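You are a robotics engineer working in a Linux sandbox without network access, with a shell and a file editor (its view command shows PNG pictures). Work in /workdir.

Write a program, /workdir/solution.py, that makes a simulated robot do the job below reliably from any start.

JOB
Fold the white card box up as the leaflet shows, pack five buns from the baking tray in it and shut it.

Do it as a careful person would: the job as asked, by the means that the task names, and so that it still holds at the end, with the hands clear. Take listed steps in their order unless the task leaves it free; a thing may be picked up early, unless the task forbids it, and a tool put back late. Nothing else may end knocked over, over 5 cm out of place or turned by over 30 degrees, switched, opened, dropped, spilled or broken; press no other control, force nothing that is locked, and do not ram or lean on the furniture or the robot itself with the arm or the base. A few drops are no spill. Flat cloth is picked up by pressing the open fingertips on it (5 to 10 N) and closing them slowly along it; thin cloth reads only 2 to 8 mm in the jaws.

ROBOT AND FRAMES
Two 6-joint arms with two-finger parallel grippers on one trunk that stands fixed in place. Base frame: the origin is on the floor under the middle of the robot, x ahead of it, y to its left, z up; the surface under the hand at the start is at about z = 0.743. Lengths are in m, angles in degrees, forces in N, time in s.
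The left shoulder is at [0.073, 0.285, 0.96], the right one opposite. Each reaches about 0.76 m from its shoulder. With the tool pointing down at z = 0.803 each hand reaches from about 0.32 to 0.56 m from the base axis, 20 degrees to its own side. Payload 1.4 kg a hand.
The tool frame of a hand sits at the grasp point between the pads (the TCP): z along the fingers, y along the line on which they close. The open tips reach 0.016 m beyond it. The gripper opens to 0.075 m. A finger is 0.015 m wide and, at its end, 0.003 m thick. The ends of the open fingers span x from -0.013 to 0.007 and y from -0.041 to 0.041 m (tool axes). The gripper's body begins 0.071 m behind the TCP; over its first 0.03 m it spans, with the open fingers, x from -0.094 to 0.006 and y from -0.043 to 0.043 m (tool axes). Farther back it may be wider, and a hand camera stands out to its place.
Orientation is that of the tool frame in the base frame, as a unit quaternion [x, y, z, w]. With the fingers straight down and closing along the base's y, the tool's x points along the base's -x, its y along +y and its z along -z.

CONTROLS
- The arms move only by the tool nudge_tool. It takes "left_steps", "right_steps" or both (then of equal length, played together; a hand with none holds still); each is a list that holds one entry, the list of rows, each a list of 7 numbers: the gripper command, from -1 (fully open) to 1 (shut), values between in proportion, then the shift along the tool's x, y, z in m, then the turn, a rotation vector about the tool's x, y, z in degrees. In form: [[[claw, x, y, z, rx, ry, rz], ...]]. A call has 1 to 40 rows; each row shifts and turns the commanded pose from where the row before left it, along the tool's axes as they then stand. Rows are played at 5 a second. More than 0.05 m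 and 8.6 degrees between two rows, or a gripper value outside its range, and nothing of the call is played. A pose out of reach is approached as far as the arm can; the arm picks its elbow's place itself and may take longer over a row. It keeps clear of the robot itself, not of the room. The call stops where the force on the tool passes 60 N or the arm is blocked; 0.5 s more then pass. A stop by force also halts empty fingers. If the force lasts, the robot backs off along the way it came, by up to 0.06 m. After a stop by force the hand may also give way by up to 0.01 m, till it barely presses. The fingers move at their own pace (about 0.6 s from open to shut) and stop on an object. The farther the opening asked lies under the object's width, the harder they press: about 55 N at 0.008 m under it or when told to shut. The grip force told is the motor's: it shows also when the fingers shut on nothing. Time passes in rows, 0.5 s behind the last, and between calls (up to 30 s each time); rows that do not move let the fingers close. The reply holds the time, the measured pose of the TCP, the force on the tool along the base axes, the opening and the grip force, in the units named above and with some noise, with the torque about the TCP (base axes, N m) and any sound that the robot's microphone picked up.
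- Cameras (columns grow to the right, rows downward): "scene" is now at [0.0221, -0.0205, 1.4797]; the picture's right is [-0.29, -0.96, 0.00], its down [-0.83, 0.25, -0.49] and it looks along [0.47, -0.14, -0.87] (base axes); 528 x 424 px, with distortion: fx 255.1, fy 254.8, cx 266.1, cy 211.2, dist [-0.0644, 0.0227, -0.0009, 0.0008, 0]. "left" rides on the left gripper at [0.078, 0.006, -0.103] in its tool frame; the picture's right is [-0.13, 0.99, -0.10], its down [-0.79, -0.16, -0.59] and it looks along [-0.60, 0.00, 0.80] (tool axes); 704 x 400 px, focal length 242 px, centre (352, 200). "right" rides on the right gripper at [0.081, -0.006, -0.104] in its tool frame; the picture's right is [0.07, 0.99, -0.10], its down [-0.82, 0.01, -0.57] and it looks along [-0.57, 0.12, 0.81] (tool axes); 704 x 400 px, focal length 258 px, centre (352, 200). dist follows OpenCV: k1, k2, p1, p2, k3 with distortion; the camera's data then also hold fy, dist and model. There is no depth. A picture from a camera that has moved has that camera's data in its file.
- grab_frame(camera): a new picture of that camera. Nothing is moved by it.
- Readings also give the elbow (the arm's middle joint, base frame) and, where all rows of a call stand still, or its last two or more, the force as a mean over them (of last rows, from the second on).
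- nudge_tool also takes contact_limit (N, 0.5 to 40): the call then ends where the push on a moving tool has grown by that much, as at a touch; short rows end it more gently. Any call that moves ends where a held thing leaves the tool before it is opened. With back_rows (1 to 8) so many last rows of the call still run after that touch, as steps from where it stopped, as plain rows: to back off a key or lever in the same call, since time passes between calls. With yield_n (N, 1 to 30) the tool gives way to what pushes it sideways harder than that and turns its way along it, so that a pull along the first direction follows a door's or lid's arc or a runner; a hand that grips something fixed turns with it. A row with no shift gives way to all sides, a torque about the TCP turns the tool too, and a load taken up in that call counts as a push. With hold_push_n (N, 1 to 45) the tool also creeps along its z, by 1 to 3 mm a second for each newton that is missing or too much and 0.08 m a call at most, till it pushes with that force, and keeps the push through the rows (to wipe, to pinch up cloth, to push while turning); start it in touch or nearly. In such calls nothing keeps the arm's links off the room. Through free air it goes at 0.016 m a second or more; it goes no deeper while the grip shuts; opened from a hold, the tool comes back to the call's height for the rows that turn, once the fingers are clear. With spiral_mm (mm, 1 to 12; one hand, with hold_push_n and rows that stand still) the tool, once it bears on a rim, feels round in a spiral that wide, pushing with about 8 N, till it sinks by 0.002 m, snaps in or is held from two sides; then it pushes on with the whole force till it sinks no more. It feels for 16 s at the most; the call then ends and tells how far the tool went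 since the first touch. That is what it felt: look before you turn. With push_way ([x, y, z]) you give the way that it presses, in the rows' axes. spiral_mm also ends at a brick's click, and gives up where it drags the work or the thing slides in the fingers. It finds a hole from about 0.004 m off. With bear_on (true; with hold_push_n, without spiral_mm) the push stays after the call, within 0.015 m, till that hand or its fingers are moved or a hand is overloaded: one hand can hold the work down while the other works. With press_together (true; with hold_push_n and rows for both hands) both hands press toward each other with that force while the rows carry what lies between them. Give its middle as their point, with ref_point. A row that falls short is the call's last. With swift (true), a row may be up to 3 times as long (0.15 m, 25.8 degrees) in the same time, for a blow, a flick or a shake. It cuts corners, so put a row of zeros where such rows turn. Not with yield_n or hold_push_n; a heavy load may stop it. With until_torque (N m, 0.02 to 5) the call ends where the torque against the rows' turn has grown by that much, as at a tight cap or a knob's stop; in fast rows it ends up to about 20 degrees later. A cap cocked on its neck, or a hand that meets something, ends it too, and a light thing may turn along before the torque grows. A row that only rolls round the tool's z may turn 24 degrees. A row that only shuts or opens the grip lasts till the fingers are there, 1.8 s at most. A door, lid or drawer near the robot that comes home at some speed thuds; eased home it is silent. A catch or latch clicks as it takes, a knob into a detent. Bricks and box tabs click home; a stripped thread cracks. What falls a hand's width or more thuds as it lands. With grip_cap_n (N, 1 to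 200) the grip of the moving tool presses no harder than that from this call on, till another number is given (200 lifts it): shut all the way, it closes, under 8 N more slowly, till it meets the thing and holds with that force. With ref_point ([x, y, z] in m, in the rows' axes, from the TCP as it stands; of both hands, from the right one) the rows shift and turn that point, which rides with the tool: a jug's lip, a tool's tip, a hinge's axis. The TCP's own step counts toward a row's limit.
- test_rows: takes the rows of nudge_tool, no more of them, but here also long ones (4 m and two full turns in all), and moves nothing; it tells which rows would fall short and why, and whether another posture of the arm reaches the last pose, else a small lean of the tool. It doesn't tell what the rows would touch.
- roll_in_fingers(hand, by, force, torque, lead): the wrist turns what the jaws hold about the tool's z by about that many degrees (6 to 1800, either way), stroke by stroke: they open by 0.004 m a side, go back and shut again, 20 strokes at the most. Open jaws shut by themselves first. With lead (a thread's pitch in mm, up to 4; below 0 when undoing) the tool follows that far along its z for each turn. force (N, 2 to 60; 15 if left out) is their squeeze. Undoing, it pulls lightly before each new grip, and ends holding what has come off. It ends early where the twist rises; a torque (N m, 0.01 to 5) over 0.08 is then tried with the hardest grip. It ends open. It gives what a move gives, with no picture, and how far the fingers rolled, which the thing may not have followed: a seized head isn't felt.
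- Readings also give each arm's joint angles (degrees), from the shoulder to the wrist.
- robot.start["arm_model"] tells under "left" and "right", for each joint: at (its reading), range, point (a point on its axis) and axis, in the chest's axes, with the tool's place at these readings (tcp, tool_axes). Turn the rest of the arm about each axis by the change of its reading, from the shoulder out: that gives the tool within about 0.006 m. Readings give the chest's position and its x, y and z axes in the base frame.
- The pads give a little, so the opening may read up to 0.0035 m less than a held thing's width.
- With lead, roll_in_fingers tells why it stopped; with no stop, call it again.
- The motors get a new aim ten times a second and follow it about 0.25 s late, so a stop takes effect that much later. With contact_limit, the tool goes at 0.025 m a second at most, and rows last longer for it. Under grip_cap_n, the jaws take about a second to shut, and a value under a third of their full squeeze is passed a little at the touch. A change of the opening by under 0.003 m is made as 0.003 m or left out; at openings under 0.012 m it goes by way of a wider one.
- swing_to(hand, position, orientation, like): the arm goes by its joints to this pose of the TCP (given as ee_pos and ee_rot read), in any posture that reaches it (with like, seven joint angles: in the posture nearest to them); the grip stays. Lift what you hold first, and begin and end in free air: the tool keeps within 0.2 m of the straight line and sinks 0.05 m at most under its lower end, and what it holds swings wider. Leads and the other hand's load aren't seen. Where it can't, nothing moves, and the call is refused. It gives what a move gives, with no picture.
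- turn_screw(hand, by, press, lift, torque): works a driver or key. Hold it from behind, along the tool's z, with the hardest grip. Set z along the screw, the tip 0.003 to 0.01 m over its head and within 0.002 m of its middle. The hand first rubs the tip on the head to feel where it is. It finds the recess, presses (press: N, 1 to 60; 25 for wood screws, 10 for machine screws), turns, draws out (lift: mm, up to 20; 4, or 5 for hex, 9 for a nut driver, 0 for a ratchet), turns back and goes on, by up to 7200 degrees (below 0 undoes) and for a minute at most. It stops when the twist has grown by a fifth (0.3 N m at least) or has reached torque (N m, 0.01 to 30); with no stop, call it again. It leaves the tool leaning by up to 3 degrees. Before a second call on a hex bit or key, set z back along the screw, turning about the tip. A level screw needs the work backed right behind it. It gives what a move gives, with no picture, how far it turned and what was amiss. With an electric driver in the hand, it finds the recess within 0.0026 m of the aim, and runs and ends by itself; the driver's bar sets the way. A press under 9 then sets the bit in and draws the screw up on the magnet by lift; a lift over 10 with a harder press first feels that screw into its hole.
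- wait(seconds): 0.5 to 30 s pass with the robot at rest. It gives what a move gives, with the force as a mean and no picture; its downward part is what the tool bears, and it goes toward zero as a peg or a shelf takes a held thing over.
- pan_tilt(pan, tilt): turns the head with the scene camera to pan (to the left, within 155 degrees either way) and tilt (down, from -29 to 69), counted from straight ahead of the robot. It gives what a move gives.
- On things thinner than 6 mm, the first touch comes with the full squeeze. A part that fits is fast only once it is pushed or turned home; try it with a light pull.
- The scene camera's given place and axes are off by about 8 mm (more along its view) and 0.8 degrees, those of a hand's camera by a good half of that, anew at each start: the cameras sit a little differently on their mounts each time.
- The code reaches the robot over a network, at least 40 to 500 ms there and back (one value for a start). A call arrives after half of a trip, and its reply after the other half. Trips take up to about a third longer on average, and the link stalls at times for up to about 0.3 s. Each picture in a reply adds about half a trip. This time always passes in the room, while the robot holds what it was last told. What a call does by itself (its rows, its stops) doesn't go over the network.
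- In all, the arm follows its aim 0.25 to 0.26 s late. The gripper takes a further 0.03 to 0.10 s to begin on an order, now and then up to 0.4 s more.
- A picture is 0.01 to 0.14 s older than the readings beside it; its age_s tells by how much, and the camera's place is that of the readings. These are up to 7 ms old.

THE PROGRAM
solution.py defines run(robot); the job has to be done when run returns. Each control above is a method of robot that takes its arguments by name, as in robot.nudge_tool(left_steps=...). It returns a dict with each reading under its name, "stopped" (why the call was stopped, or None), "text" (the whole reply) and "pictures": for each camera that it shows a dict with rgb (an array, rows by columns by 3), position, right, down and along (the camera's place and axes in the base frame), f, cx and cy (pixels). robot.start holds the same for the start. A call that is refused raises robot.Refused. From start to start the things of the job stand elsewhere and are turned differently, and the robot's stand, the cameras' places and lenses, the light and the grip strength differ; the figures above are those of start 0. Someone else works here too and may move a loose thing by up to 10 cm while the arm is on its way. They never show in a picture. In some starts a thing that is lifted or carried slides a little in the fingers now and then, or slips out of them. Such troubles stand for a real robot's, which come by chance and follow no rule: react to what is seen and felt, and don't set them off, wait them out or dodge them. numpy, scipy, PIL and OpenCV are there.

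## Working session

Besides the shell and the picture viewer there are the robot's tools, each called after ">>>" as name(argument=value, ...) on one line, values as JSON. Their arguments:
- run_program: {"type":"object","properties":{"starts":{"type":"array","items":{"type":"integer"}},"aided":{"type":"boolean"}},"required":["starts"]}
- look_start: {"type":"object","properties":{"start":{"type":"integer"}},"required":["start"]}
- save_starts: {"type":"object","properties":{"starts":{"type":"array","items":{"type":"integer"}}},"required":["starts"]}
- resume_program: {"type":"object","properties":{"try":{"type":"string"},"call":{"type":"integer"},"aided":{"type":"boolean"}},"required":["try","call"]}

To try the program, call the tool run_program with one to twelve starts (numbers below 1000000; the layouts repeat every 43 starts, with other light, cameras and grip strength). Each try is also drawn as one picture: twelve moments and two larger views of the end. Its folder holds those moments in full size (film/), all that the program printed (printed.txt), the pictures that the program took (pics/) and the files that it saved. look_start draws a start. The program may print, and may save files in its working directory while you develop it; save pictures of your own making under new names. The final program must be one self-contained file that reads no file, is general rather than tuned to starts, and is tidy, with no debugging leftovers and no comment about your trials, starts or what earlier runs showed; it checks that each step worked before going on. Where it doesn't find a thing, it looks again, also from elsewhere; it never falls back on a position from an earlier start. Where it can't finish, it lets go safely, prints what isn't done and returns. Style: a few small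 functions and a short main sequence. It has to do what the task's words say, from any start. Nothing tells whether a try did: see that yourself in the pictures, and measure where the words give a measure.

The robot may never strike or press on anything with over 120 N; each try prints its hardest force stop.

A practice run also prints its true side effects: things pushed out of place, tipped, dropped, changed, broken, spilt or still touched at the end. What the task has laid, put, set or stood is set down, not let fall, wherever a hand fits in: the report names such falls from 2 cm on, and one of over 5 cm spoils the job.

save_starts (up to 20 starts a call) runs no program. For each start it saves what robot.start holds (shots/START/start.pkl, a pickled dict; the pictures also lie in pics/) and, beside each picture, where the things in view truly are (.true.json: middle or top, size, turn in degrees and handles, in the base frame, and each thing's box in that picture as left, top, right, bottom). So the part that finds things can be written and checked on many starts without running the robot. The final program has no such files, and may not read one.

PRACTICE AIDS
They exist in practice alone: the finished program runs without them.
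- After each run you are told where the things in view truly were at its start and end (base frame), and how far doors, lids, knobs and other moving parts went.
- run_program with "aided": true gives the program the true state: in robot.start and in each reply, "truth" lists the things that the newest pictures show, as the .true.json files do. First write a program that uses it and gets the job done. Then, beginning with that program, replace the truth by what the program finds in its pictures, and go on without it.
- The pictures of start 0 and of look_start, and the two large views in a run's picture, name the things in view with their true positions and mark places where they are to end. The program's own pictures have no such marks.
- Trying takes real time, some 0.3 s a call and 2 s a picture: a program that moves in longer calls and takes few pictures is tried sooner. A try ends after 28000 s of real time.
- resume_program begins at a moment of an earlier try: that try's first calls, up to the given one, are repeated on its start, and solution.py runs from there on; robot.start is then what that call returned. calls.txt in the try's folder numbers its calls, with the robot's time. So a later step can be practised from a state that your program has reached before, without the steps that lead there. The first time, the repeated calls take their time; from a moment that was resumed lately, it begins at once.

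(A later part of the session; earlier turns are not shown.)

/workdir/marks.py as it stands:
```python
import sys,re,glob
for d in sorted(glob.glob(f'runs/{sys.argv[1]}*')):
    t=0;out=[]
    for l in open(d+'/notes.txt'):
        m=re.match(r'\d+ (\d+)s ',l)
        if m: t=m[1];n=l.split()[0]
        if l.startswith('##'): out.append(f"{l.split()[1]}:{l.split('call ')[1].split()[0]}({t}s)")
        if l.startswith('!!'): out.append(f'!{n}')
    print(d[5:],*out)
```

```bash
cd /workdir && cat buns.py job.py dev.py mk.py
```

```text
# ---------------------------------------------------------------- the buns

SEATS = [(37, 55), (-37, 55), (0, 5), (37, -45), (-37, -45)]
GENTLE = 3.5  # N
PINK, CRUST = (1, -1.7, 0.7), (0.3, 0.3, -0.6)  # weights of red, green and blue


def beyond_walls(box, points):
    return abs(carry(inv(box.pose), points)[..., :2]).max(-1) - 91


def ring(image, radius):
    """For each pixel, the values on a circle round it, sorted."""
    return np.sort([np.roll(image, (round(radius * cos(a)), round(radius * sin(a))), (0, 1)) for a in range(0, 360, 18)], axis=0)


def find_buns(view, box, colour=PINK):
    """The middles of round patches of a bun's size that have more of a colour than what is around them; the clearest first."""
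    image, places = from_above(view, box.level(15), 2)
    tint = cv2.GaussianBlur(np.log(np.float32(image) + 20) @ np.float32(colour), (0, 0), 1)
    inside, around = ring(tint, 8.5), ring(tint, 16.5)
    scores = cv2.GaussianBlur(inside[2] - np.where(beyond_walls(box, places) < -18, around[4], around[13]), (0, 0), 2)
    scores *= (norm(places - view.camera()[:3, 3], axis=2) < (330 if view.arm else 1100)) & (places[..., Y] < box.pose[Y, 3] + 170)
    peaks = np.argwhere((scores == cv2.dilate(scores, np.ones((29, 29)))) & (scores > 0.07) & (inside[10] > 0.15))
    return [places[i, j] for i, j in sorted(peaks, key=lambda peak: -scores[tuple(peak)])][:len(SEATS)]


def all_buns(arm, box, table):
    """The buns that the head sees. If it misses any, the hand looks too; last come those that lie on their face."""
    head = table.view()
    locate(head, box, ["back wall"])
    buns = find_buns(head, box)
    if len(buns) < len(SEATS):
        spots = [arm.over(shift(430, y, box.level(130)) @ turn(Z, 30), 0) for y in (-300, -120, box.pose[Y, 3] - 60)]
        for found in [find_buns(view, box) for view in views_from(arm, spots)] + [find_buns(head, box, CRUST)]:
            buns += [bun for bun in found if all(norm(bun - other) > 40 for other in buns)]
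        park(arm)
    return buns[:len(SEATS)]


def hand_on(arm, box, place, width, others, yaws, lean, rise):
    """The pose on a bun in this place that is within reach, keeps the fingers clear of the walls
    and the other buns, and leans about as much as asked."""
    parts = [(x, side * (width / 2 + 3 + 0.36 * z), z) for side in (-1, 1) for z in (0, 20, 50) for x in (-9, 8 + 0.8 * z)]

    def pose(way):
        return shift(*place[:2], box.level(2)) @ turn(Z, way[0]) @ turn(Y, -way[1])

    def worth(way):
        fingers = carry(pose(way), parts)
        gaps = [6, (np.sign(beyond_walls(box, place)) * beyond_walls(box, fingers)).min(), *(norm(fingers - bun, axis=1).min() - 27 for bun in others)]
        reach = min(3, arm.ease([pose(way), shift(z=rise) @ pose(way)]), arm.room(pose(way)) / 3)
        return min(gaps) + 4 * reach - abs(way[1] - lean) / 6 - abs(arm.joints(pose(way))[5]) / 60

    return pose(max(itertools.product(yaws, range(0, 45, 4)), key=worth))


def free_side(view, hold):
    """Toward which finger (-1 to 1) the floor beside a bun is bare."""
    colours = pick(view.soft, np.array([view.pixels(carry(hold, [(0, side * y, 5) for y in range(36, 52, 3)])) for side in (1, -1)]))
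    bare = (colours.min(2) / colours.max(2)).mean(1)
    return np.clip(8 * (bare[0] - bare[1]), -1, 1)


def take_bun(arm, box, bun, lean):
    """Ease the bun that is nearest to this place off the tray's rim, and close the fingers gently on its base."""
    others, level = [], 140
    for _ in range(4):
        hold = hand_on(arm, box, bun, 74, others, range(-180, 180, 10), lean, 76)
        arm.travel(arm.over(hold, box.level(68)), box.level(level)).to().go()
        buns = sorted(find_buns(glance(arm), box), key=lambda other: norm(other - bun))
        if not buns:
            raise Failed("a bun is not where it was")
        settled = norm(buns[0] - bun) < 6 and (others or not buns[1:])
        bun, others, level = buns[0], buns[1:], 68
        if settled:
            break
    hold = shift(*(bun - hold[:3, 3])[:2]) @ hold
    side = free_side(arm.view, hold)
    for aside, height in (0, 45), (0, 15), (16, 13), (10, 13), (10, 0):
        arm.to(shift(z=height) @ hold @ shift(0, aside * side), 64, step=7, rows=3)
    arm.to(rows=2).to(width=0, rows=12).go(GENTLE)
    return arm.aim


def move_bun(arm, box, bun, seat, seated):
    """Set a bun down on its seat, or back in its place if the way there is barred."""
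    inside = beyond_walls(box, bun) < 0
    hold, rise = take_bun(arm, box, bun, 4 if inside else 20), 38 if inside else 70
    lean, heading = math.degrees(math.asin(hold[Z, X])), twist(box.pose)[5]
    down = hand_on(arm, box, carry(box.pose, [*seat, 15]), 62, seated, (heading + 90, heading - 90), lean, rise)
    down = inv(box.pose) @ shift(z=1 + 22 * abs(down[Z, X] - hold[Z, X])) @ down
    if 35 < arm.opening() < 62:
        with suppress(Failed):
            arm.to(shift(z=12) @ hold, step=4).to(shift(z=rise) @ hold, step=12)
            approach(arm, box, shift(z=rise) @ box.pose @ down, rise, 0, GENTLE)
            hold = box.pose @ down
        arm.travel(shift(z=rise) @ hold, box.level(rise), 0).go(GENTLE)
        if arm.opening() < 20:
            return
        arm.to(hold, step=7).to(rows=2).go(GENTLE)
    arm.to(width=max(55, arm.opening() + 10), rows=4).to(hold @ shift(z=30), step=8).go(GENTLE)


# ---------------------------------------------------------------- the job

LOCKED = dict.fromkeys(carried_by("front wall") + ["left side", "right side", "left front ear", "right front ear"], 89)


def fetch_the_blank(left, right, box, table):
    for draws_left in (3, 2, 1, 0):
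        view = table.view()
        if find_blank(view, box) < 0.3:
            raise Failed("the flat box is not to be seen")
        table.chart(view, box)
        goal = table.station(box, 410, 230, twist(box.pose)[5], 0, 82)
        if box.is_at(goal, 25) or not draws_left:
            return
        draw(left, box, goal)
        park(left)


def calibrate_the_left_arm(left, right, box, table):
    seen = box.pose
    spots = [shift(0, 70, 110) @ turn(Z, -90), shift(40, 20, 120) @ turn(Y, -20) @ turn(Z, 70), shift(-70, 120, 130) @ turn(Y, 15)]
    if calibrate(left, box, spots, 3) < 0.68:
        raise Failed("the views do not agree")
    move = shift(*(left.reading() - left.pose())[:3, 3])
    left.rebase(move)
    box.pose = move @ box.pose
    table.drift = box.pose @ inv(seen) @ table.drift


def raise_the_sides(left, right, box, table):
    sides = [("left side", 30, 82), ("right side", -30, 64)]
    crease(left, box, *sides[int(box.pose[X, 3] < 395)][:2], 145, 60)
    for name, along, footing in sides:
        slide(left, box, table.station(box, 410, 230, -1, 3, footing))
        crease(left, box, name, along, 145, 77)


def calibrate_the_right_arm(left, right, box, table):
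    known = box.pose
    left.travel(box.pose @ shift(0, 150, 130) @ turn(Z, -90), 0).go()
    spots = [shift(0, -170, 70) @ turn(Z, 80) @ turn(Y, -15), shift(-60, -130, 120) @ turn(X, 15) @ turn(Z, 20),
             shift(30, -160, 120) @ turn(X, 20) @ turn(Z, 140)]
    if calibrate(right, box, spots, 0) < 0.48:
        raise Failed("the views do not agree")
    right.rebase(known @ inv(box.pose))
    box.pose = known


def fold_the_ears(left, right, box, table):
    slide(left, box, table.station(box, 410, 230, -1, 3, 64))
    for x, lean, names in (65, 3, ("left front ear", "left back ear")), (-58, 12, ("right back ear", "right front ear")):
        pin(right, box, [shift(x, -183, 1.5) @ turn(Y, -lean - more) @ turn(X, 23 + more) for more in (0, 4, 8, 12)], 20)
        look(left, box)
        for name in names:
            fold_ear(left, box, name, 145 if "front" in name else 152)
    park(right.to())


def crease_the_front(left, right, box, table):
    slide(left, box, table.station(box, 410, 230, -1, 3, 64))
    crease(left, box, "inner wall", 0, 165, 74)
    crease(left, box, "front wall", 0, 90, 22)


def lock_the_front(left, right, box, table):
    if box.angles["front wall"] < 80:
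        slide(left, box, table.station(box, 390, 195, -20, 6, 76, 610))
        pin(left, box, [shift(0, 10, 1.5) @ turn(X, -28) @ way for way in leans(0, 10, -10)], 30)
        roll_front(right, box)
        park(right)
        box.angles.update(LOCKED if right.clicked else {"front wall": 52, "wall top": 43, "inner wall": 70})
        look(left.to(), box, ["front wall"])
    if box.angles["front wall"] < 80:
        raise Failed("the tabs did not click home")
    box.angles.update(LOCKED)


def fold_the_wings_and_the_flap(left, right, box, table):
    slide(left, box, table.station(box, 405, 140, 2, 3, 25))
    crease(left, box, "lid flap", 0, 96, 42)
    crease(left, box, "right lid wing", -100, 165, 86)
    slide(left, box, table.station(box, 430, 140, 0, 6, 70))
    crease(left, box, "left lid wing", 100, 165, 86)


def raise_the_back_wall(left, right, box, table):
    slide(left, box, table.station(box, 390, 130, -8, 3, 97, 590))
    left.travel(box.pose @ shift(0, 300, 100), box.level(100)).go()
    pin(right, box, [shift(0, -20, 1.5) @ turn(X, 30) @ way for way in leans(0, -10, -20)], 22)
    look(left, box, ["lid flap"])
    raise_back(left, box)
    right.to().go(30)
    park(right)
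    park(left)
    if table.angle(box, "back wall") < 20:
        raise Failed("the back wall sank back")


def pack_the_buns(left, right, box, table):
    """The right hand brings the buns in, the nearest first; the left one passes the first two on to the back."""
    for _ in range(16):
        buns, seated = all_buns(right, box, table), []
        for seat in SEATS:
            place = carry(box.pose, [*seat, 15])
            buns.sort(key=lambda bun: norm(bun - (place if beyond_walls(box, bun) < 0 else right.foot[:3, 3])))
            if not buns:
                raise Failed("a bun is not to be seen")
            if norm(buns[0] - place) > 13:
                break
            seated.append(buns.pop(0))
        else:
            return
        arm = left if carry(inv(box.pose), buns[0])[Y] > -90 else right
        move_bun(arm, box, buns[0], seat if arm is left else SEATS[max(2, len(seated))], seated)
        park(arm)
    raise Failed("the buns do not stay in their places")


def shut_the_lid(left, right, box, table):
    approach(right, box, box.pose @ shift(0, -110, 100) @ turn(Z, 80) @ turn(Y, -15), 100)
    shut(left, right, box)
    pressed = table.view()
    left.to(behind_lid(box, 150), step=5).to(behind_lid(box, 95)).to(behind_lid(box, 50)).go()
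    park(right)
    park(left)
    if stays_down(box, pressed, table.view()) < 0.6:
        box.angles.update({"back wall": 52, "lid": 55, "lid flap": 60})
        raise Failed("the lid sprang open")


STEPS = [fetch_the_blank, calibrate_the_left_arm, raise_the_sides, calibrate_the_right_arm, fold_the_ears, crease_the_front,
         lock_the_front, fold_the_wings_and_the_flap, raise_the_back_wall, pack_the_buns, shut_the_lid]


def let_go(*arms):
    for arm in arms:
        arm.forget()
        with suppress(Failed):
            arm.to(width=min(OPEN, arm.opening() + 20), rows=5).go()
    for arm in arms:
        with suppress(Failed):
            arm.to(arm.over(arm.aim, arm.aim[Z, 3] + 50), step=10).go()
        with suppress(Failed):
            park(arm)


def attempt(step, left, right, box, table):
    """Do a step. If it fails, let go, see anew how the box lies, and try again."""
    for count in range(4):
        try:
            if count and step is not fetch_the_blank:
                match([table.view()], box, 40)
            if count and STEPS.index(step) in range(2, 9):
                left.travel(shift(*box.pose[:2, 3], box.level(120)) @ shift(-40, 40), 0).go()
                look(left, box, [name for name in PANELS if 8 < box.angles[name] < 70 and name != "wall top"])
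            step(left, right, box, table)
            return True
        except (Failed, table.robot.Refused) as trouble:
            print(f"Trying to {step.__name__.replace('_', ' ')}: {trouble}.")
            let_go(right, left)
    return False


def run(robot):
    left, right = Arm(robot, "left"), Arm(robot, "right")
    left.other, right.other = right, left
    box, table = Box(np.eye(4)), Table(robot)
    park(left)
    park(right)
    for done, step in enumerate(STEPS):
        if not attempt(step, left, right, box, table):
            print("Not done:", ", ".join(step.__name__.replace("_", " ") for step in STEPS[done:]))
            return


import pickle, base64, traceback, sys, zlib
np.set_printoptions(precision=1, suppress=True, linewidth=170)
RESUME, RESUMES = None, []
G = {}
SHORT = {"left side": "Ls", "right side": "Rs", "left front ear": "LF", "right front ear": "RF", "left back ear": "LB", "right back ear": "RB", "front wall": "fw", "wall top": "wt", "inner wall": "iw", "back wall": "bw", "lid": "lid", "left lid wing": "Lw", "right lid wing": "Rw", "lid flap": "fl"}
LONG = {v: k for k, v in SHORT.items()}
TRUE = {}


def note(*a):
    with open("notes.txt", "a") as f:
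        print(*a, file=f)


def take_truth(r):
    for t in r.get("truth", []):
        if t["name"].startswith("white card box"):
            TRUE[t["name"][15:]] = t
    TRUE["buns"] = [np.multiply(1000, t["centre"]) for t in r.get("truth", []) if t["name"] == "bun"]
    TRUE["now"] = {t["name"][15:] for t in r.get("truth", [])}


def true_box():
    c = np.array(TRUE[""]["centre"]) * 1000
    a = TRUE[""]["yaw"]
    piv = {"front wall": -90, "back wall": 90, "left side": 180, "right side": 0}
    ds = [np.angle(complex(*(np.array(TRUE[k]["pivot"]) * 1000 - c)[:2]) * np.exp(-1j * np.radians(a + v))) for k, v in piv.items() if k in TRUE["now"]]
    box = Box(shift(*c) @ turn(Z, a + np.degrees(np.mean(ds + [0]))))
    for k in SHORT:
        if k in TRUE:
            box.angles[k] = TRUE[k]["now"]
    return box


def truth_text():
    if "" not in TRUE:
        return ""
    t = TRUE[""]
    out = f"box {' '.join(str(round(v * 1000)) for v in t['centre'])} {t['yaw']:.0f}" + (f" tilt {t['tilt']}" if t["tilt"] else "")
    return out + "".join(f" {s}{'' if k in TRUE['now'] else '?'}{TRUE[k]['now']:.0f}" for k, s in SHORT.items() if k in TRUE and abs(TRUE[k]["now"]) > 1.5)


class Spy:
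    def __init__(self, robot):
        self.real, self.start, self.Refused, self.log = robot, dict(robot.start), robot.Refused, []
        self.n0, self.told = 0, []
        if RESUME:
            self.start = dict(RESUME["start"], **robot.start)
            TRUE.update(RESUME["true"])
            self.n0 = RESUME["n"]
        self.last = self.start
        take_truth(robot.start)

    def state(self):
        out = {k: {n: v for n, v in o.__dict__.items() if n not in ("robot", "queue", "reply", "view", "other")} for k, o in G.items()}
        return pickle.dumps(dict(out, n=self.n0 + len(self.log), true=TRUE, start={k: v for k, v in dict(self.start, **self.last).items() if k not in ("pictures", "truth")}))

    def __getattr__(self, name):
        def call(**kw):
            r = getattr(self.real, name)(**kw)
            if name == "test_rows":
                if "every row is in reach" not in r["text"]:
                    note("   TEST", r["text"][:260].replace("\n", " "))
                self.log.append(dict(self.last, call=name, pictures={}))
                self.log[-1]["state"] = self.state()
                return r
            take_truth(r) if "truth" in r else 0
            self.log.append(dict(r, call=name))
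            words = [self.n0 + len(self.log), name[:4]]
            if "left_ee_pos" in r:
                self.last = r
            else:
                self.log[-1] = dict(self.last, **self.log[-1])
            for side in ("left", "right"):
                if side + "_steps" in kw and name == "nudge_tool" and side in G:
                    a = G[side]
                    a.reply = r
                    B = G["box"].pose
                    p, g = inv(B) @ a.pose(), inv(B) @ a.aim
                    words[1:] = [f"{r['t']:.0f}s", side[0], np.round(p[:3, 3]).astype(int), "err", np.round(np.r_[(p - g)[:3, 3], twist(p @ inv(g))[3:]]).astype(int), f"w {a.opening():.1f}/{a.width:.0f}"] + ([f"F{np.round(r[side + '_force']).astype(int)} g{r[side + '_grasp_force']:.0f}"] if norm(r[side + "_force"]) > 6 else [])
            extra = [l for l in r.get("text", "").split("\n") if not l.startswith(("t:", "left_", "right_", "chest", "head", "left joints", "right joints"))]
            if name != "grab_frame":
                now = truth_text().split()
                note(*words, "|", *now[1:5] * (now[:5] != self.told[:5]), *[w for w in now[5:] if w not in self.told and "?" not in w], *extra)
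                self.told = [w.replace("?", "") for w in now]
            self.log[-1]["state"] = self.state()
            return r
        return call

    def mark(self, text=""):
        if self.log:
            self.log[-1]["state"] = self.state()
        note("##", text, "call", self.n0 + len(self.log), truth_text())


def run(robot):
    global RESUME
    if RESUMES:
        RESUME = min(RESUMES, key=lambda s: abs(s["start"]["t"] - robot.start["t"]))
    spy = Spy(robot)
    L, R = G["left"], G["right"] = Arm(spy, "left"), Arm(spy, "right")
    G["box"] = Box(np.eye(4))
    L.other, R.other = R, L
    table = Table(spy)
    try:
        if RESUME:
            for k in G:
                G[k].__dict__.update(RESUME[k])
            table.__dict__.update(RESUME["table"])
            for k in ("left", "right"):
                glance(G[k])
        else:
            park(L), park(R)
        main(L, R, G["box"], table)
    except SystemError:
        pass
    except Exception:
        print(traceback.format_exc()[-600:])
    finally:
        spy.grab_frame(camera="scene")
        robot.pan_tilt(pan=150, tilt=-25)
        pickle.dump(spy.log, open("log.pkl", "wb"))
        pickle.dump({k: v for k, v in table.__dict__.items() if k != "robot"}, open("table.pkl", "wb"))


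FIRST, LAST, TROUBLES = 0, 99, []


def main(L, R, box, table):
    for k, step in list(enumerate(STEPS))[FIRST:LAST]:
        ok = attempt(step, L, R, box, table)
        L.robot.mark(f"{k} {step.__name__}")
        if not ok:
            return print("NOT DONE", k)


def let_go(*arms, real=let_go):
    note("!! FAILED", sys.exc_info()[1], [f"{f.name}:{f.lineno}" for f in traceback.extract_tb(sys.exc_info()[2]) if f.name != "g"][1:])
    real(*arms)
    TROUBLES.append(1)
    if len(TROUBLES) > 2 or arms[0].reply["t"] > 3000:
        raise SystemError("enough")


def find_buns(view, box, real=find_buns):
    buns = real(view, box)
    note("    buns", *[np.round(carry(inv(box.pose), b)[:2]).astype(int) for b in buns], "true", *([np.round(carry(inv(true_box().pose), b)).astype(int) for b in TRUE.get("buns", [])] if "" in TRUE else []))
    return buns


def watched(f):
    def g(arm, box, *a, **k):
        r = f(arm, box, *a, **k)
        if "" in TRUE:
            t = true_box()
            e = twist(inv(t.pose) @ box.pose)
            note("   ", f.__name__, f"{r:.2f}", "pose err", e[[0, 1, 2, 5]], *[f"{SHORT[n]} {box.angles[n]:.0f}/{t.angles[n]:.0f}" for n in SHORT if abs(box.angles[n] - t.angles[n]) > 2.5], "off", arm.offsets - (arm.usual if f.__name__ != "calibrate" else 0))
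        else:
            note("   ", f.__name__, f"{r:.2f}", twist(box.pose)[[0, 1, 2, 5]], *[f"{SHORT[n]}{box.angles[n]:.0f}" for n in SHORT if abs(box.angles[n]) > 2.5])
        arm.robot.log[-1]["state"] = arm.robot.state()
        return r
    return g


look, calibrate, approach = watched(look), watched(calibrate), watched(approach)


def stays_down(*a, real=stays_down):
    r = real(*a)
    note("    stays_down", round(r, 2))
    return r


def free_side(*a, real=free_side):
    r = real(*a)
    note("    free_side", round(r, 2))
    return r
# mk.py [extra.py] [first:last] [RUN CALL]
import sys,pickle,base64,zlib
A=sys.argv[1:]
extra=[a for a in A if a.endswith('.py')];span=[a for a in A if ':' in a];rest=[a for a in A if a not in extra+span]
src=''.join(open(f).read() for f in ['core.py','see.py','fold.py','buns.py','job.py']+(['dev.py']+extra if A!=['final'] else []))
if span: src+='\nFIRST,LAST=%s,%s\n'%tuple(span[0].split(':'))
sts=[]
for r,c in zip(rest[::2],rest[1::2]):
    log=pickle.load(open(f'runs/{r}/log.pkl','rb'))
    st=[s for s in (pickle.loads(l['state']) for l in log) if s['n']==int(c)][0]
    st['table']=pickle.load(open(f'runs/{r}/table.pkl','rb'));sts.append(st)
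if sts: src+='\nRESUMES=pickle.loads(zlib.decompress(base64.b64decode(%r)))\n'%base64.b64encode(zlib.compress(pickle.dumps(sts)))
open('solution.py','w').write(src)
compile(src,'s','exec')
```

```bash
cd /workdir && sed -n 40,130p see.py
```

```text
    for name in names:
        frame, marks = box.panel(name), MARKS[name]
        face = np.sign(frame[:3, Z] @ (eye - frame[:3, 3]))
        parts.append(np.c_[frame[:3, 3] + marks[:, :2] @ frame[:3, :2].T + 1.5 * face * frame[:3, Z],
                           face * marks[:, 2:4] @ frame[:3, :2].T, marks[:, 4] * (1 if abs(box.angles[name]) < 12 and name not in ("wall top", "inner wall") else 2)])
    parts = np.concatenate(parts)
    return parts[:, :3], parts[:, 3:6], parts[:, 6]


def first_hit(box, eye, points):
    """How far behind (+) or before (-) each point its line of sight first meets the box, in mm."""
    nearest = np.full(len(points), np.inf)
    for name, (_, _, outline) in PANELS.items():
        to_panel = inv(box.panel(name))
        start, rays = carry(to_panel, eye), (points - eye) @ to_panel[:3, :3].T
        part = (1.5 * np.sign(start[Z]) - start[Z]) / (rays[:, Z] + 1e-9)
        hull = cv2.convexHull(np.float32(outline))[:, 0]
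        normals = (np.roll(hull, -1, axis=0) - hull) @ [[0, -1], [1, 0]]
        within = ((start + part[:, None] * rays)[:, :2] @ normals.T < (hull * normals).sum(1)).all(1) & (part > 0)
        nearest[within] = np.minimum(nearest, part)[within]
    return (nearest - 1) * norm(points - eye, axis=1)


class View:
    def __init__(self, picture, arm=None):
        self.arm, self.rgb, self.play = arm, np.asarray(picture["rgb"]), np.zeros(6)
        self.soft = cv2.GaussianBlur(np.float32(self.rgb), (0, 0), 0.9) + 15
        self.hazy = cv2.GaussianBlur(self.soft.mean(2), (0, 0), 1.4)
        self.lens = np.array([[picture["f"], 0, picture["cx"] - 0.5], [0, picture.get("fy", picture["f"]), picture["cy"] - 0.5], [0, 0, 1]])
        self.dist = np.array(picture.get("dist", [0] * 5), float)
        self.mount = shift(*np.multiply(1000, picture["position"]))
        self.mount[:3, :3] = Rotation.from_matrix(np.transpose([picture[axis] for axis in ("right", "down", "along")])).as_matrix()
        self.clear = np.ones(self.rgb.shape[:2], np.float32)
        if arm:
            self.mount, self.q = arm.bracket @ inv(arm.reading()) @ arm.drift @ self.mount, arm.joints(arm.reading())
            for part in GRIPPER:
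                self.hide(self.pixels(part, self.mount))
            other = carry(arm.other.pose(), np.concatenate([[(0, 0, 0), (45, -40, 220), (45, 40, 220)], GRIPPER[2]]))
            if carry(inv(self.camera()), other)[:, Z].min() > -40:
                self.hide(self.pixels(other))

    def hide(self, pixels):
        cv2.fillConvexPoly(self.clear, cv2.convexHull(np.int32(pixels)), 0)

    def camera(self):
        return self.arm.forward(self.q + self.arm.usual + self.play) @ self.mount if self.arm else self.mount

    def pixels(self, points, camera=None):
        seen = carry(inv(self.camera() if camera is None else camera), points)
        x, y = np.clip(seen[:, :2] / np.maximum(seen[:, 2:], 1), -4, 4).T
        (k1, k2, p1, p2, k3), r2 = self.dist, x * x + y * y
        gain = 1 + r2 * (k1 + r2 * (k2 + r2 * k3)) + 2 * p1 * y + 2 * p2 * x
        return np.c_[x * gain + p2 * r2, y * gain + p1 * r2, np.ones(len(x))] @ self.lens[:2].T

    def on_level(self, pixels, z):
        camera = self.camera()
        flat = cv2.undistortPoints(np.float64(pixels).reshape(-1, 1, 2), self.lens, self.dist)[:, 0]
        rays = np.c_[flat, np.ones(len(flat))] @ camera[:3, :3].T
        return camera[:3, 3] + rays * (z - camera[Z, 3]) / rays[:, 2:]

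    def marks(self, box, names=PANELS, camera=None):
        """Each mark's pixel, outward direction, kind (0 edge on card, 1 crease, 2 none, 3 outline), and whether it is in sight."""
        camera = self.camera() if camera is None else camera
        eye = camera[:3, 3]
        points, ways, kinds = edges_of(box, eye, names)
        pixels = self.pixels(points, camera)
        across = unit((self.pixels(points + ways, camera) - pixels) @ [[0, 1], [-1, 0]])
        kinds[(kinds == 0) & np.isinf(first_hit(box, eye, points + 6 * unit(np.cross(ways, eye - points))))] = 3
        return pixels, across, np.int32(kinds), (first_hit(box, eye, points) > -4) & (kinds != 2) & (pick(self.clear, pixels[None])[0] > 0.99)

    def cardness(self, box):
        """How near each pixel comes to the colour that the box has in this picture."""
        spots = np.concatenate([carry(box.panel(name), np.pad(0.6 * marks[:, :2] + 0.4 * marks[:, :2].mean(0), ((0, 0), (0, 1)))) for name, marks in MARKS.items()])
        spots = self.pixels(spots)[None]
        colours = np.r_[pick(self.soft, spots)[pick(self.clear, spots) > 0.99], [[200, 200, 200]]]
        shade = np.log(self.soft / np.float32(np.median(colours[colours.min(1) >= np.median(colours.min(1))], axis=0)))
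        dimming = shade.mean(2)
        return np.exp(-16 * ((shade - dimming[..., None]) ** 2).sum(2)) * np.clip(5 * (dimming + 1.1), 0, 1)

    def profiles(self, box, steps, names=PANELS):
        """Across each mark in sight, how much the picture looks like that edge at each step (pixels)."""
        pixels, across, kinds, in_sight = self.marks(box, names)
        sample = lambda image, off: pick(image, pixels[:, None] + across[:, None] * (steps + off)[:, None])
        grooved, outermost = kinds[:, None] == 1, kinds[:, None] == 3
        strength = np.where(grooved, sample(self.hazy, 5) + sample(self.hazy, -5) - 2 * sample(self.hazy, 0), norm(sample(self.soft, 1) - sample(self.soft, -1), axis=-1))
        peaks = (strength > np.roll(strength, 1, axis=1)) & (strength >= np.roll(strength, -1, axis=1)) & (abs(steps) < steps[-1])
        peaks &= in_sight[:, None] & (sample(self.clear, -4) * sample(self.clear, 4) > 0.99)
        likely = np.where(grooved, sample(self.card, 0), sample(self.card, -3) * (1 - 0.7 * outermost * sample(self.card, 3)))
        return pixels, across, in_sight, peaks * likely * strength / (sample(self.hazy, 0) + 1)
```

```bash
cd /workdir && python3 marks.py 088; ls runs | tail -15; cat nt.sh; cat latch.py
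```

```text
088_start0 0:36(46s) 1:47(69s) 2:302(385s) 3:313(405s) 4:375(560s) !518 5:560(790s) !823 6:914(1203s) 7:1323(1706s) 8:1379(1785s) 9:1517(2055s) 10:1608(2140s)
088_start10 0:6(8s) 1:17(29s) 2:270(304s) 3:281(323s) 4:343(462s) 5:560(689s) !823 6:1112(1246s) 7:1358(1520s) !1366 !1400
088_start14 0:21(21s) 1:32(42s) !137 !162 !184
088_start18 0:21(26s) 1:32(47s) 2:294(349s) 3:305(368s) 4:368(512s) 5:533(684s) 6:629(790s) 7:926(1112s) 8:982(1182s) 9:1120(1428s) 10:1211(1502s)
088_start2 0:51(51s) 1:62(72s) 2:435(472s) 3:446(490s) 4:508(633s) 5:660(792s) !923 !1201 !1479
088_start20 0:51(66s) 1:62(90s) !154 2:324(468s) 3:337(499s) 4:399(660s) 5:564(880s) !827 !1105
088_start27 0:51(64s) 1:62(85s) 2:301(346s) 3:312(363s) !357 !391 !428
088_start28 0:21(27s) 1:32(52s) 2:231(326s) 3:242(348s) 4:305(509s) !441 5:528(801s) 6:528(801s) 7:763(1124s) 8:819(1212s) 9:1066(1742s) 10:1157(1840s)
088_start35 0:51(61s) 1:62(84s) 2:307(407s) 3:318(428s) 4:380(579s) 5:566(813s) !829 6:1026(1354s) 7:1382(1812s) 8:1438(1892s) 9:1576(2168s) 10:1667(2256s)
088_start37 0:21(27s) 1:32(50s) !206 2:294(389s) 3:305(409s) 4:367(563s) !489 5:564(811s) !638
088_start8 0:21(25s) 1:32(47s) 2:284(352s) 3:295(371s) !411 4:488(802s) !597 5:665(1002s) !717
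088_start9 0:36(52s) 1:47(77s) 2:269(400s) 3:280(423s) 4:351(612s) 5:503(820s) !768 6:915(1372s) !1148 7:1229(1836s) 8:1285(1924s) !1288
085_start7
086_start7
087_start7
088_start0
088_start10
088_start14
088_start18
088_start2
088_start20
088_start27
088_start28
088_start35
088_start37
088_start8
088_start9
# nt.sh RUN a b [width]
awk -v a=$2 -v b=$3 '$1 ~ /^[0-9]+$/ {n=$1} n>=a && n<=b' runs/$1/notes.txt | grep -v 'w 7[45]\.[0-9]/75 |$' | sed 's/  */ /g; s/\[ /[/g; s/wt 89[^ ]* iw [^ ]*//; s/ off \[.*//; s/stops so far: [0-9]*//; s/; the commanded.*//' | cut -c1-${4:-190}
exec(open('off.py').read())
import glob
for d in sorted(glob.glob('runs/'+sys.argv[1]+'*')):
    log=pickle.load(open(d+'/log.pkl','rb'));out=[]
    for i,l in enumerate(log):
        if l['call']=='nudge_tool':
            st=pickle.loads(l['state']);T=st['true']
            if 'wall top' in T and T['wall top']['now']>55:
                a=[T[k]['now'] for k in ('front wall','wall top','inner wall')]
                y=49*-cos(a[0])-6.7*cos(a[0]+a[1])-48.7*cos(sum(a))
                out.append(f"w{1000*l['right_gripper_width']:.1f},F{l['right_force'][2]:.0f}:{a[0]:.1f},{a[1]:.0f},y{y:.1f}")
                if 'click' in l['text']: break
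    print(d[5:],len(out),*out[-int(sys.argv[2]):])
```

```bash
cd /workdir && python3 latch.py 088 4; python3 latch.py 084 3; ./nt.sh 088_start20 564 650
```

```text
088_start0 91 w9.2,F19:89.9,69,y7.5 w12.9,F25:89.8,70,y7.8 w8.9,F18:89.9,73,y6.2 w12.9,F27:89.9,83,y6.3
088_start10 61 w13.0,F18:90.6,71,y13.8 w15.1,F31:90.2,76,y16.9 w14.5,F40:90.4,74,y16.3 w14.3,F41:90.5,74,y16.0
088_start14 0
088_start18 12 w10.1,F37:89.8,70,y7.8 w8.8,F36:89.9,72,y6.3 w8.8,F18:89.9,72,y6.2 w12.8,F28:89.9,82,y6.3
088_start2 0
088_start20 0
088_start27 0
088_start28 0
088_start35 157 w10.4,F44:89.8,70,y7.7 w9.3,F44:90.2,69,y7.6 w8.7,F21:90.0,71,y6.3 w12.8,F30:90.3,81,y7.5
088_start37 9 w10.6,F38:89.8,70,y7.9 w8.9,F37:89.8,73,y6.1 w8.9,F17:89.8,73,y6.2 w13.0,F28:89.8,82,y6.2
088_start8 0
088_start9 134 w10.1,F44:90.1,69,y7.8 w9.4,F44:90.0,69,y7.5 w8.9,F20:89.9,73,y6.2 w12.7,F30:90.5,87,y6.3
084_start0 64 w8.6,F41:89.9,72,y6.2 w8.6,F19:89.9,73,y6.2 w12.5,F29:90.0,84,y6.3
084_start12 96 w9.2,F40:90.5,69,y7.5 w8.8,F19:90.0,73,y6.2 w12.8,F28:89.9,82,y6.3
084_start2 12 w12.9,F26:89.9,70,y7.6 w8.7,F19:90.5,72,y6.3 w12.9,F28:90.5,81,y7.1
084_start28 108 w9.0,F38:89.8,74,y6.3 w9.0,F20:89.8,75,y6.3 w13.1,F30:90.5,85,y6.9
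084_start33 73 w9.0,F43:90.4,71,y6.3 w9.0,F20:90.4,72,y6.3 w12.9,F30:89.7,85,y6.2
084_start37 24 w8.9,F39:90.4,72,y6.2 w8.9,F19:90.2,72,y6.2 w12.7,F29:90.2,83,y6.6
084_start7 7 w12.9,F27:89.8,75,y7.4 w9.0,F20:90.5,78,y6.3 w13.1,F30:89.6,82,y6.2
566 888s l [96 1 30] err [-2 1 -2 0 0 0] w 2.3/0 | 417 284 732 -1 Rs84 , the hardest at 60 N
568 894s l [18 -77 78] err [1 -1 1 0 0 0] w 74.6/75 | 336 240 732 -19 Rs78 fw23 , the hardest at 60 N
570 896s l [104 -1 95] err [1 -1 0 0 0 0] w 74.6/75 | , the hardest at 60 N
 look 0.74 pose err [-2.7 -2. 3.3 -0.8] wt 0/8 iw 77/72
573 905s l [-2 11 -2] err [-2 1 -3 1 0 0] w 0.0/0 F[1 -1 30] g43 | , the hardest at 60 N
575 914s r [75 -166 108] err [40 -19 45 0 3 -8] w 75.0/75 | , the hardest at 60 N
577 916s r [37 -148 62] err [3 -2 -2 0 -1 0] w 75.0/75 | , the hardest at 60 N
 approach 0.53 pose err [-2.7 -3.9 3.3 -2. ] wt 0/8 iw 77/72
580 919s r [53 -114 24] err [-2 2 2 0 0 0] w 75.0/75 F[-2 -5 3] g0 | iw74 , the hardest at 60 N
582 921s r [55 -110 24] err [0 -1 -3 0 0 0] w 75.0/75 | fw24 iw77 , the hardest at 60 N
584 922s r [55 -106 33] err [0 -3 -5 -1 0 0] w 75.0/75 | fw28 iw74 , the hardest at 60 N
586 924s r [55 -101 39] err [0 -7 -8 -2 1 0] w 75.0/75 | fw36 iw72 , the hardest at 60 N
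588 926s r [54 -93 48] err [-1 -7 -5 -2 0 0] w 75.0/75 | fw48 , the hardest at 60 N
590 928s r [54 -86 53] err [-1 -8 -4 -2 0 0] w 75.0/75 | Rs77 RF80 fw58 , the hardest at 60 N
592 930s r [57 -81 59] err [2 -6 -5 -2 0 -1] w 75.0/75 | Ls75 Rs76 RF84 fw73 , the hardest at 60 N
594 932s r [54 -69 62] err [-1 -1 -2 -1 0 0] w 75.0/75 F[-4 -7 -2] g0 | Rs75 RF97 fw91 wt6 iw66 , the hardest at 60 N
596 934s r [55 -69 62] err [0 -1 -2 -1 0 0] w 75.0/75 F[-5 -8 2] g0 | RF99 fw92 , the hardest at 60 N
598 936s r [56 -75 63] err [1 4 4 1 0 0] w 57.8/58 | RF100 fw93 , the hardest at 60 N
600 938s r [56 -78 60] err [1 6 7 2 0 0] w 45.2/45 | RF102 iw65 , the hardest at 60 N
602 940s r [56 -77 59] err [1 7 12 2 -1 0] w 39.5/39 F[-2 -8 0] g2 | RF99 fw92 wt7 , the hardest at 60 N
604 942s r [58 -78 62] err [3 7 18 2 -2 0] w 34.1/34 F[-5 -8 4] g0 | RF102 fw93 wt8 iw67 , the hardest at 60 N
606 944s r [54 -75 61] err [-1 10 19 3 -1 0] w 31.0/32 F[2 3 11] g0 | Ls76 Rs76 iw71 , the hardest at 60 N
608 946s r [54 -75 57] err [-1 10 17 3 -1 0] w 30.8/32 F[0 1 14] g0 | Ls77 Rs77 RF103 wt9 iw75 , the hardest at 60 N
610 948s r [53 -76 54] err [-2 10 19 2 -1 0] w 31.0/32 F[0 -1 22] g0 | Ls78 Rs78 RF104 wt10 iw76 , the hardest at 60 N
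612 950s r [53 -79 48] err [-2 7 18 1 -1 1] w 31.4/32 F[-1 -1 29] g0 | wt11 iw75 , the hardest at 60 N
614 952s r [54 -80 45] err [-1 6 20 1 0 1] w 31.4/32 F[-4 -6 33] g0 | wt13 iw73 , the hardest at 60 N
616 954s r [54 -81 46] err [-1 7 26 1 -2 1] w 28.5/28 F[-2 -5 30] g1 | RF105 wt14 , the hardest at 60 N
618 957s r [57 -80 55] err [2 9 43 1 -12 2] w 22.3/22 F[-7 -1 24] g2 | iw74 , the hardest at 60 N
620 959s r [58 -85 54] err [3 8 42 2 -12 1] w 15.9/15 F[-9 -1 27] g3 | Ls79 Rs79 iw75 , the hardest at 60 N
622 961s r [59 -89 57] err [4 5 45 1 -11 1] w 0.0/0 F[-6 3 18] g41 | wt15 , the hardest at 60 N
624 964s r [58 -85 54] err [3 8 42 1 -12 2] w 13.2/13 F[-7 4 26] g2 | RF99 fw92 wt13 iw79 , the hardest at 60 N
626 966s r [59 -89 57] err [4 4 45 1 -11 1] w 0.0/0 F[-5 4 19] g13 | Ls80 RF100 wt15 iw78 , the hardest at 60 N
628 968s r [59 -86 50] err [4 7 38 1 -12 2] w 13.2/13 F[-6 4 28] g1 | RF97 wt14 iw81 , the hardest at 60 N
630 970s r [59 -88 47] err [4 5 35 0 -13 2] w 11.6/10 F[-8 0 39] g9 | Ls81 Rs80 iw83 , the hardest at 60 N
632 976s r [60 -94 46] err [5 -1 34 -1 -13 2] w 0.0/0 F[-7 7 39] g17 | Ls84 Rs83 RF92 fw91 wt15 iw105 , the hardest at 60 N
634 978s r [59 -90 56] err [4 3 44 0 -12 2] w 0.0/0 F[-6 4 20] g44 | Rs84 RF91 wt17 iw99 , the hardest at 60 N
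636 980s r [59 -89 52] err [4 4 40 0 -14 3] w 13.1/13 F[-8 3 28] g0 | Ls82 Rs82 RF89 fw87 wt15 iw97 , the hardest at 60 N
638 983s r [60 -89 47] err [5 4 35 -1 -15 3] w 10.1/10 F[-8 1 39] g0 | RF91 fw90 wt17 iw102 , the hardest at 60 N
640 988s r [60 -92 47] err [5 1 35 -1 -15 3] w 4.5/0 F[-7 1 38] g26 | Ls84 Rs84 fw91 wt15 iw114 , the hardest at 60 N
642 990s r [60 -88 56] err [5 5 44 0 -14 2] w 2.6/0 F[-7 -1 19] g27 | wt16 iw117 , the hardest at 60 N
644 993s r [60 -88 53] err [5 5 41 0 -14 3] w 13.5/13 F[-8 3 28] g0 | Ls82 Rs82 RF89 fw88 wt14 iw98 , the hardest at 60 N
646 995s r [60 -89 46] err [5 5 34 -1 -15 3] w 10.4/10 F[-8 1 37] g0 | RF92 fw91 wt17 iw101 , the hardest at 60 N
648 999s r [60 -92 47] err [5 2 35 -1 -15 3] w 5.2/0 F[-7 3 37] g26 | 337 240 732 -19 Ls84 Rs84 RF91 fw90 wt15 iw114 , the hardest at 60 N
650 1002s r [60 -85 54] err [5 8 42 -1 -13 4] w 2.3/0 F[-5 2 18] g27 | fw91 iw119 , the hardest at 60 N
```

```bash
cd /workdir && ./nt.sh 088_start18 533 630 | sed 's/, the hardest.*//'; ./nt.sh 088_start2 660 730 | sed 's/, the hardest.*//'
```

```text
535 692s l [-97 0 31] err [0 0 0 0 0 0] w 2.4/0 | 433 218 751 -9 Ls84 fw23
537 695s l [-87 -39 79] err [0 -1 2 0 0 0] w 75.0/75 | 442 172 751 -14 Ls79
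539 698s l [-76 148 95] err [2 -2 0 0 0 0] w 75.0/75 | Rs78
 look 0.83 pose err [0.9 5.4 -3.1 0.9] LB 90/86
542 704s l [-3 14 -5] err [-3 4 -7 1 0 0] w 0.0/0 F[1 -1 30] g33 |
 approach 0.67 pose err [-1.7 9.7 -3.1 0.5] LB 90/86
549 716s r [56 -115 24] err [1 1 3 0 0 0] w 75.0/75 | fw22 wt2 iw85
551 718s r [55 -112 24] err [0 -2 -2 -1 0 0] w 75.0/75 | fw24 iw86
553 719s r [54 -106 31] err [-1 -2 -6 -1 1 0] w 75.0/75 | fw28
555 720s r [54 -102 38] err [-1 -7 -9 -2 1 0] w 75.0/75 | fw38 iw81
557 722s r [54 -94 46] err [-1 -8 -7 -2 1 -1] w 75.0/75 | fw48
559 723s r [54 -86 51] err [-1 -8 -6 -2 1 0] w 75.0/75 F[-5 -9 1] g0 | fw59
561 724s r [57 -87 51] err [2 -12 -13 -3 1 -1] w 75.0/75 | fw56
563 726s r [56 -73 57] err [1 -6 -7 -2 1 -1] w 75.0/75 F[-2 -7 0] g0 | Ls78 Rs77 RF89 fw88
565 727s r [56 -72 58] err [1 -5 -6 -2 0 0] w 75.0/75 F[0 -6 -3] g0 | RF91 fw89 iw80
567 728s r [56 -75 62] err [1 4 3 0 0 1] w 58.3/58 | 443 174 751 -14 Ls77 RF97 fw92 iw79
569 730s r [56 -77 60] err [1 7 7 1 -1 1] w 44.2/45 | 443 175 751 -14 RF103 fw93
571 732s r [56 -76 58] err [1 8 12 1 -1 1] w 39.6/39 F[-4 -6 -1] g1 | 443 175 751 -13 RF99 fw92
573 733s r [56 -77 58] err [1 8 14 1 -1 1] w 33.7/34 F[-5 -8 1] g0 | RF102 fw93 wt2 iw82
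575 734s r [55 -78 54] err [0 8 12 2 -1 0] w 33.4/32 F[-2 -5 8] g0 | Ls79 Rs79 fw92 wt3 iw88
577 736s r [55 -78 51] err [0 7 11 2 0 0] w 33.7/32 F[-3 -5 14] g1 | wt5
579 738s r [54 -80 48] err [-1 6 13 1 0 0] w 33.7/32 F[0 -2 20] g0 | Ls80 Rs80 wt6 iw90
581 739s r [52 -84 38] err [-3 1 8 0 0 0] w 33.7/32 F[-2 -5 27] g0 | Ls81 Rs81 wt7 iw92
583 741s r [52 -85 36] err [-3 0 11 0 0 0] w 33.7/32 F[-2 -3 29] g1 | Ls82 Rs82 RF101 iw95
585 742s r [52 -86 34] err [-3 1 14 0 0 0] w 30.8/28 F[-2 -3 28] g17 | Ls83 Rs83 RF98 fw91 iw107
587 744s r [45 -83 9] err [-10 6 -3 3 9 0] w 21.3/22 | 443 178 751 -13 Ls88 Rs88 LF90 RF90 fw90 wt39 iw124 stopped in row 4 (right hand): the held thing left the tool
589 745s r [53 -89 22] err [-2 0 10 0 0 0] w 20.9/22 F[0 1 24] g2 | 444 177 751 -14 Ls87 Rs87 wt36 iw119
591 747s r [53 -87 27] err [-2 5 15 1 0 0] w 14.7/15 | 444 179 751 -14 wt42 iw123 stopped in row 4 (right hand): the held thing left the tool
593 748s r [54 -92 21] err [-1 1 9 0 0 0] w 14.5/15 F[-4 -2 27] g4 | 444 178 751 -14 wt44 iw122
595 750s r [54 -92 24] err [-1 2 12 0 -1 0] w 8.1/0 F[-1 2 18] g42 | 444 179 752 -13 Ls88 Rs88 fw91 wt58
597 752s r [54 -92 21] err [-1 2 9 0 -1 0] w 12.8/13 F[-2 0 26] g2 | 444 179 751 -13 fw90 wt60 iw112
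599 754s r [55 -90 24] err [0 3 12 1 -1 0] w 8.6/0 F[-1 2 18] g36 | 444 180 752 -13 wt66 iw114
601 755s r [54 -94 14] err [-1 0 2 0 -1 0] w 12.8/13 F[-1 1 28] g2 | 444 180 751 -13 fw89 wt71 iw102
603 757s r [54 -95 13] err [-1 -1 1 -1 -1 0] w 11.0/10 F[0 2 36] g14 | fw90 wt69 iw106
605 759s r [54 -96 13] err [-1 -2 1 -1 -1 0] w 8.8/0 F[0 2 36] g26 | 444 180 752 -13 wt72 iw109
607 761s r [55 -90 23] err [0 3 11 1 -1 0] w 8.8/0 F[1 3 18] g27 |
609 762s r [54 -93 15] err [-1 0 3 0 -1 0] w 12.8/13 F[0 1 29] g0 | 443 180 751 -12 wt70 iw108
611 764s r [54 -95 13] err [-1 -2 1 0 -1 0] w 10.1/10 F[0 1 37] g3 |
613 766s r [54 -96 13] err [-1 -2 1 0 -1 0] w 8.8/0 F[0 0 36] g27 | 444 180 752 -12 wt72
615 768s r [55 -90 23] err [0 3 11 1 -1 1] w 8.8/0 F[-2 -1 18] g27 | 444 180 751 -12
617 770s r [55 -93 15] err [0 0 3 0 -1 0] w 12.8/13 F[1 3 28] g0 | 443 179 751 -12 Ls89 Rs89 wt82 iw98 heard: click, click
619 772s r [54 -97 65] err [-1 -3 -7 -1 0 0] w 35.9/36 | 442 172 751 -12 wt81
625 787s l [-56 -10 93] err [-1 -1 -2 0 0 0] w 74.4/75 | 442 171 751 -12
 look 0.69 pose err [-0.6 2.2 -3.1 0.6] LB 90/86 
## 6 lock_the_front call 629 box 442 171 751 -12 Ls89 Rs89 LF90 RF90 LB86 RB86 fw90 wt81 iw98
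662 799s l [-99 -1 31] err [4 -1 1 0 -1 1] w 2.4/0 | 408 282 738 -2 Ls78
664 803s l [-151 -15 77] err [2 -3 2 0 0 0] w 75.0/75 | 355 235 738 -23 Ls68 fw23
 look 0.83 pose err [2.3 1.1 0.4 0.5] LF 78/82 RF 79/82
669 812s l [3 17 -2] err [3 7 -3 1 -1 -1] w 0.0/0 F[-2 1 29] g27 |
 approach 0.66 pose err [0.9 0.8 0.4 0. ] LF 78/82 RF 79/82
676 824s r [53 -112 22] err [-2 3 0 0 0 0] w 74.7/75 | fw22 wt2 iw85
678 825s r [54 -110 24] err [-1 -1 -3 0 0 0] w 74.7/75 | fw24
680 826s r [55 -107 32] err [0 -4 -6 -1 0 0] w 74.7/75 | fw26 iw84
682 828s r [55 -101 41] err [0 -6 -7 -2 0 0] w 74.7/75 | fw38 iw77
684 829s r [55 -92 49] err [0 -6 -5 -1 0 0] w 74.7/75 | fw49
686 831s r [56 -86 53] err [1 -7 -4 -2 0 0] w 75.0/75 F[-4 -9 0] g2 | fw58
690 833s r [56 -71 60] err [1 -3 -4 -1 0 0] w 75.0/75 F[-3 -6 -1] g2 | Rs79 RF89 fw88 iw70
692 835s r [56 -70 61] err [1 -2 -3 -1 0 0] w 75.0/75 F[-2 -6 -1] g2 | RF90 fw90
694 837s r [57 -75 67] err [2 5 8 1 -1 0] w 57.3/58 | RF106 fw93 iw69
696 838s r [57 -77 62] err [2 7 9 2 -1 0] w 45.6/45 F[-3 -10 1] g1 | 355 236 738 -23 Ls69 Rs78 RF113 fw94 iw68
698 839s r [57 -75 60] err [2 9 13 2 -1 0] w 39.6/39 F[-3 -6 2] g2 | RF116
700 841s r [57 -72 61] err [2 13 16 3 -1 0] w 33.6/34 F[-3 -9 3] g0 | Ls71 Rs77 RF132 fw97 wt2 iw69
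702 842s r [56 -71 59] err [1 15 17 4 -1 0] w 33.6/32 F[-3 -11 10] g0 | Ls72 Rs76 RF133 fw98 wt3 iw70
704 844s r [54 -70 55] err [-1 16 15 4 -1 0] w 33.6/32 F[1 0 14] g0 | Ls73 Rs75 RF131 wt6 iw71
706 845s r [54 -70 51] err [-1 15 16 4 -1 0] w 33.6/32 F[0 0 22] g0 | Ls74 Rs74 RF128 wt7 iw72
708 847s r [53 -72 46] err [-2 13 16 3 0 0] w 33.6/32 F[-1 -2 29] g0 | Ls75 RF125 fw97 iw74
710 848s r [52 -74 41] err [-3 11 16 3 0 0] w 33.6/32 F[-1 0 32] g0 | wt6 iw75
712 850s r [54 -76 42] err [-1 12 22 3 -1 1] w 29.1/28 F[-2 -3 29] g7 | Rs75 iw76
714 852s r [59 -77 50] err [4 12 38 3 -10 1] w 23.4/22 F[-6 1 24] g7 | Ls76 RF126 wt7
716 854s r [60 -82 49] err [5 11 37 4 -11 0] w 16.8/15 F[-6 1 26] g7 |
718 855s r [62 -85 54] err [7 8 42 3 -10 1] w 0.0/0 F[-5 4 19] g39 | Rs76 RF124 fw96 wt6 iw77
720 857s r [62 -83 50] err [7 11 38 2 -11 1] w 12.9/13 F[-5 -3 26] g0 | RF117 wt5 iw79
722 859s r [64 -85 53] err [9 8 41 2 -10 1] w 0.0/0 F[-5 2 19] g12 | RF123 wt6 iw78
724 861s r [63 -83 46] err [8 11 34 2 -11 2] w 12.9/13 F[-4 4 28] g0 | Rs77 RF115 fw95 wt5 iw79
726 862s r [63 -86 42] err [8 8 30 2 -11 1] w 10.2/10 F[-5 -2 40] g2 | wt6
728 864s r [63 -89 41] err [8 4 29 1 -11 1] w 0.0/0 F[-5 -2 39] g32 | 356 236 738 -23 Ls77 RF124 fw96 wt9 iw76
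730 866s r [64 -85 53] err [9 8 41 2 -10 1] w 0.0/0 F[-4 -4 18] g32 | RF122 wt7 iw79
```

```bash
cd /workdir && cat pic.py crop.py off.py; ls runs/088_start2 runs/088_start2/pics | head -30; ls runs/088_start2/pics | wc -l
```

```text
exec(open('off.py').read())
r=sys.argv[1];ns=[int(a) for a in sys.argv[2:]]
log=pickle.load(open(f'runs/{r}/log.pkl','rb'))
N={pickle.loads(l['state'])['n']:l for l in log}
ims=[]
for n in ns:
    cam,p=list(N[n]['pictures'].items())[0]
    im=np.ascontiguousarray(np.asarray(p['rgb'])[...,::-1])
    if cam=='scene': im=np.ascontiguousarray(cv2.resize(im,None,fx=2,fy=2,interpolation=cv2.INTER_CUBIC)[230:630,180:884])
    cv2.putText(im,str(n),(4,16),0,.5,(0,0,255));ims.append(im)
tile(ims)
import sys,pickle,numpy as np,cv2
r=sys.argv[1];ns=[int(a) for a in sys.argv[3:]];x0,y0,x1,y1,s,cols=map(int,sys.argv[2].split(','))
log=pickle.load(open(f'runs/{r}/log.pkl','rb'))
N={pickle.loads(l['state'])['n']:l for l in log}
ims=[]
for n in ns:
    p=list(N[n]['pictures'].values())[0]
    im=cv2.resize(np.asarray(p['rgb'])[y0:y1,x0:x1,::-1],None,fx=s,fy=s,interpolation=cv2.INTER_CUBIC)
    cv2.putText(im,str(n),(4,16),0,.5,(0,0,255));ims.append(im)
ims+=[ims[0]*0]*(-len(ims)%cols)
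cv2.imwrite('v/a.png',np.vstack([np.hstack(ims[i:i+cols]) for i in range(0,len(ims),cols)]))
import pickle,sys,time,types
exec(''.join(open(f+'.py').read() for f in 'core see fold buns job dev'.split()))
def frames(run):
    log=pickle.load(open(f'runs/{run}/log.pkl','rb'))
    for l in log:
        if l['call']=='grab_frame':
            st=pickle.loads(l['state'])
            TRUE.clear();TRUE.update(st['true'])
            cam=list(l['pictures'])[0]
            arm=None
            if cam!='scene':
                arm=Arm(types.SimpleNamespace(start=st['start']),cam)
                arm.state=st[cam]
            yield st,cam,arm,l['pictures'][cam]
def overlay(view,box,scale=2):
    im=cv2.resize(view.rgb[...,::-1],None,fx=scale,fy=scale,interpolation=cv2.INTER_CUBIC)
    view.card=view.cardness(box)
    px,ac,sight,like=view.profiles(box,np.linspace(-2,2,9))
    for p,a,s,l in zip(px,ac,sight,like.max(1)):
        if s: cv2.circle(im,tuple(np.int32(np.round(((p+.5)*scale-.5)*16))),20,(0,200,0) if l>.08 else (0,0,255),-1,cv2.LINE_AA,4)
    return im
def restore(st,arm):
    box=Box(np.eye(4));box.__dict__.update(st['box']);box.angles=dict(box.angles)
    if arm: arm.__dict__.update(arm.state)
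    return box
def tile(ims,cols=2):
    h,w=max(i.shape[0] for i in ims),max(i.shape[1] for i in ims)
    ims=[np.pad(i,((0,h-i.shape[0]),(0,w-i.shape[1]),(0,0))) for i in ims];ims+=[ims[0]*0]*(-len(ims)%cols)
    cv2.imwrite('v/a.png',np.vstack([np.hstack(ims[i:i+cols]) for i in range(0,len(ims),cols)]))
runs/088_start2:
calls.txt
film
film.png
log.pkl
notes.txt
pics
printed.txt
solution.py
table.pkl

runs/088_start2/pics:
000_left.json
000_left.png
000_right.json
000_right.png
000_scene.json
000_scene.png
007_scene.json
007_scene.png
024_scene.json
024_scene.png
041_scene.json
041_scene.png
058_scene.json
058_scene.png
062_left.json
062_left.png
068_left.json
068_left.png
202
```

```bash
cd /workdir && python3 - <<'E'
import pickle
log=pickle.load(open('runs/088_start2/log.pkl','rb'))
for l in log[655:740]:
    if l['pictures']: print(pickle.loads(l['state'])['n'],l['call'],list(l['pictures']))
E
nproc; free -g | head -2
```

```text
657 grab_frame ['left']
660 grab_frame ['left']
667 grab_frame ['left']
674 grab_frame ['right']
2
               total        used        free      shared  buff/cache   available
Mem:               3           0           3           0           0           3
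```

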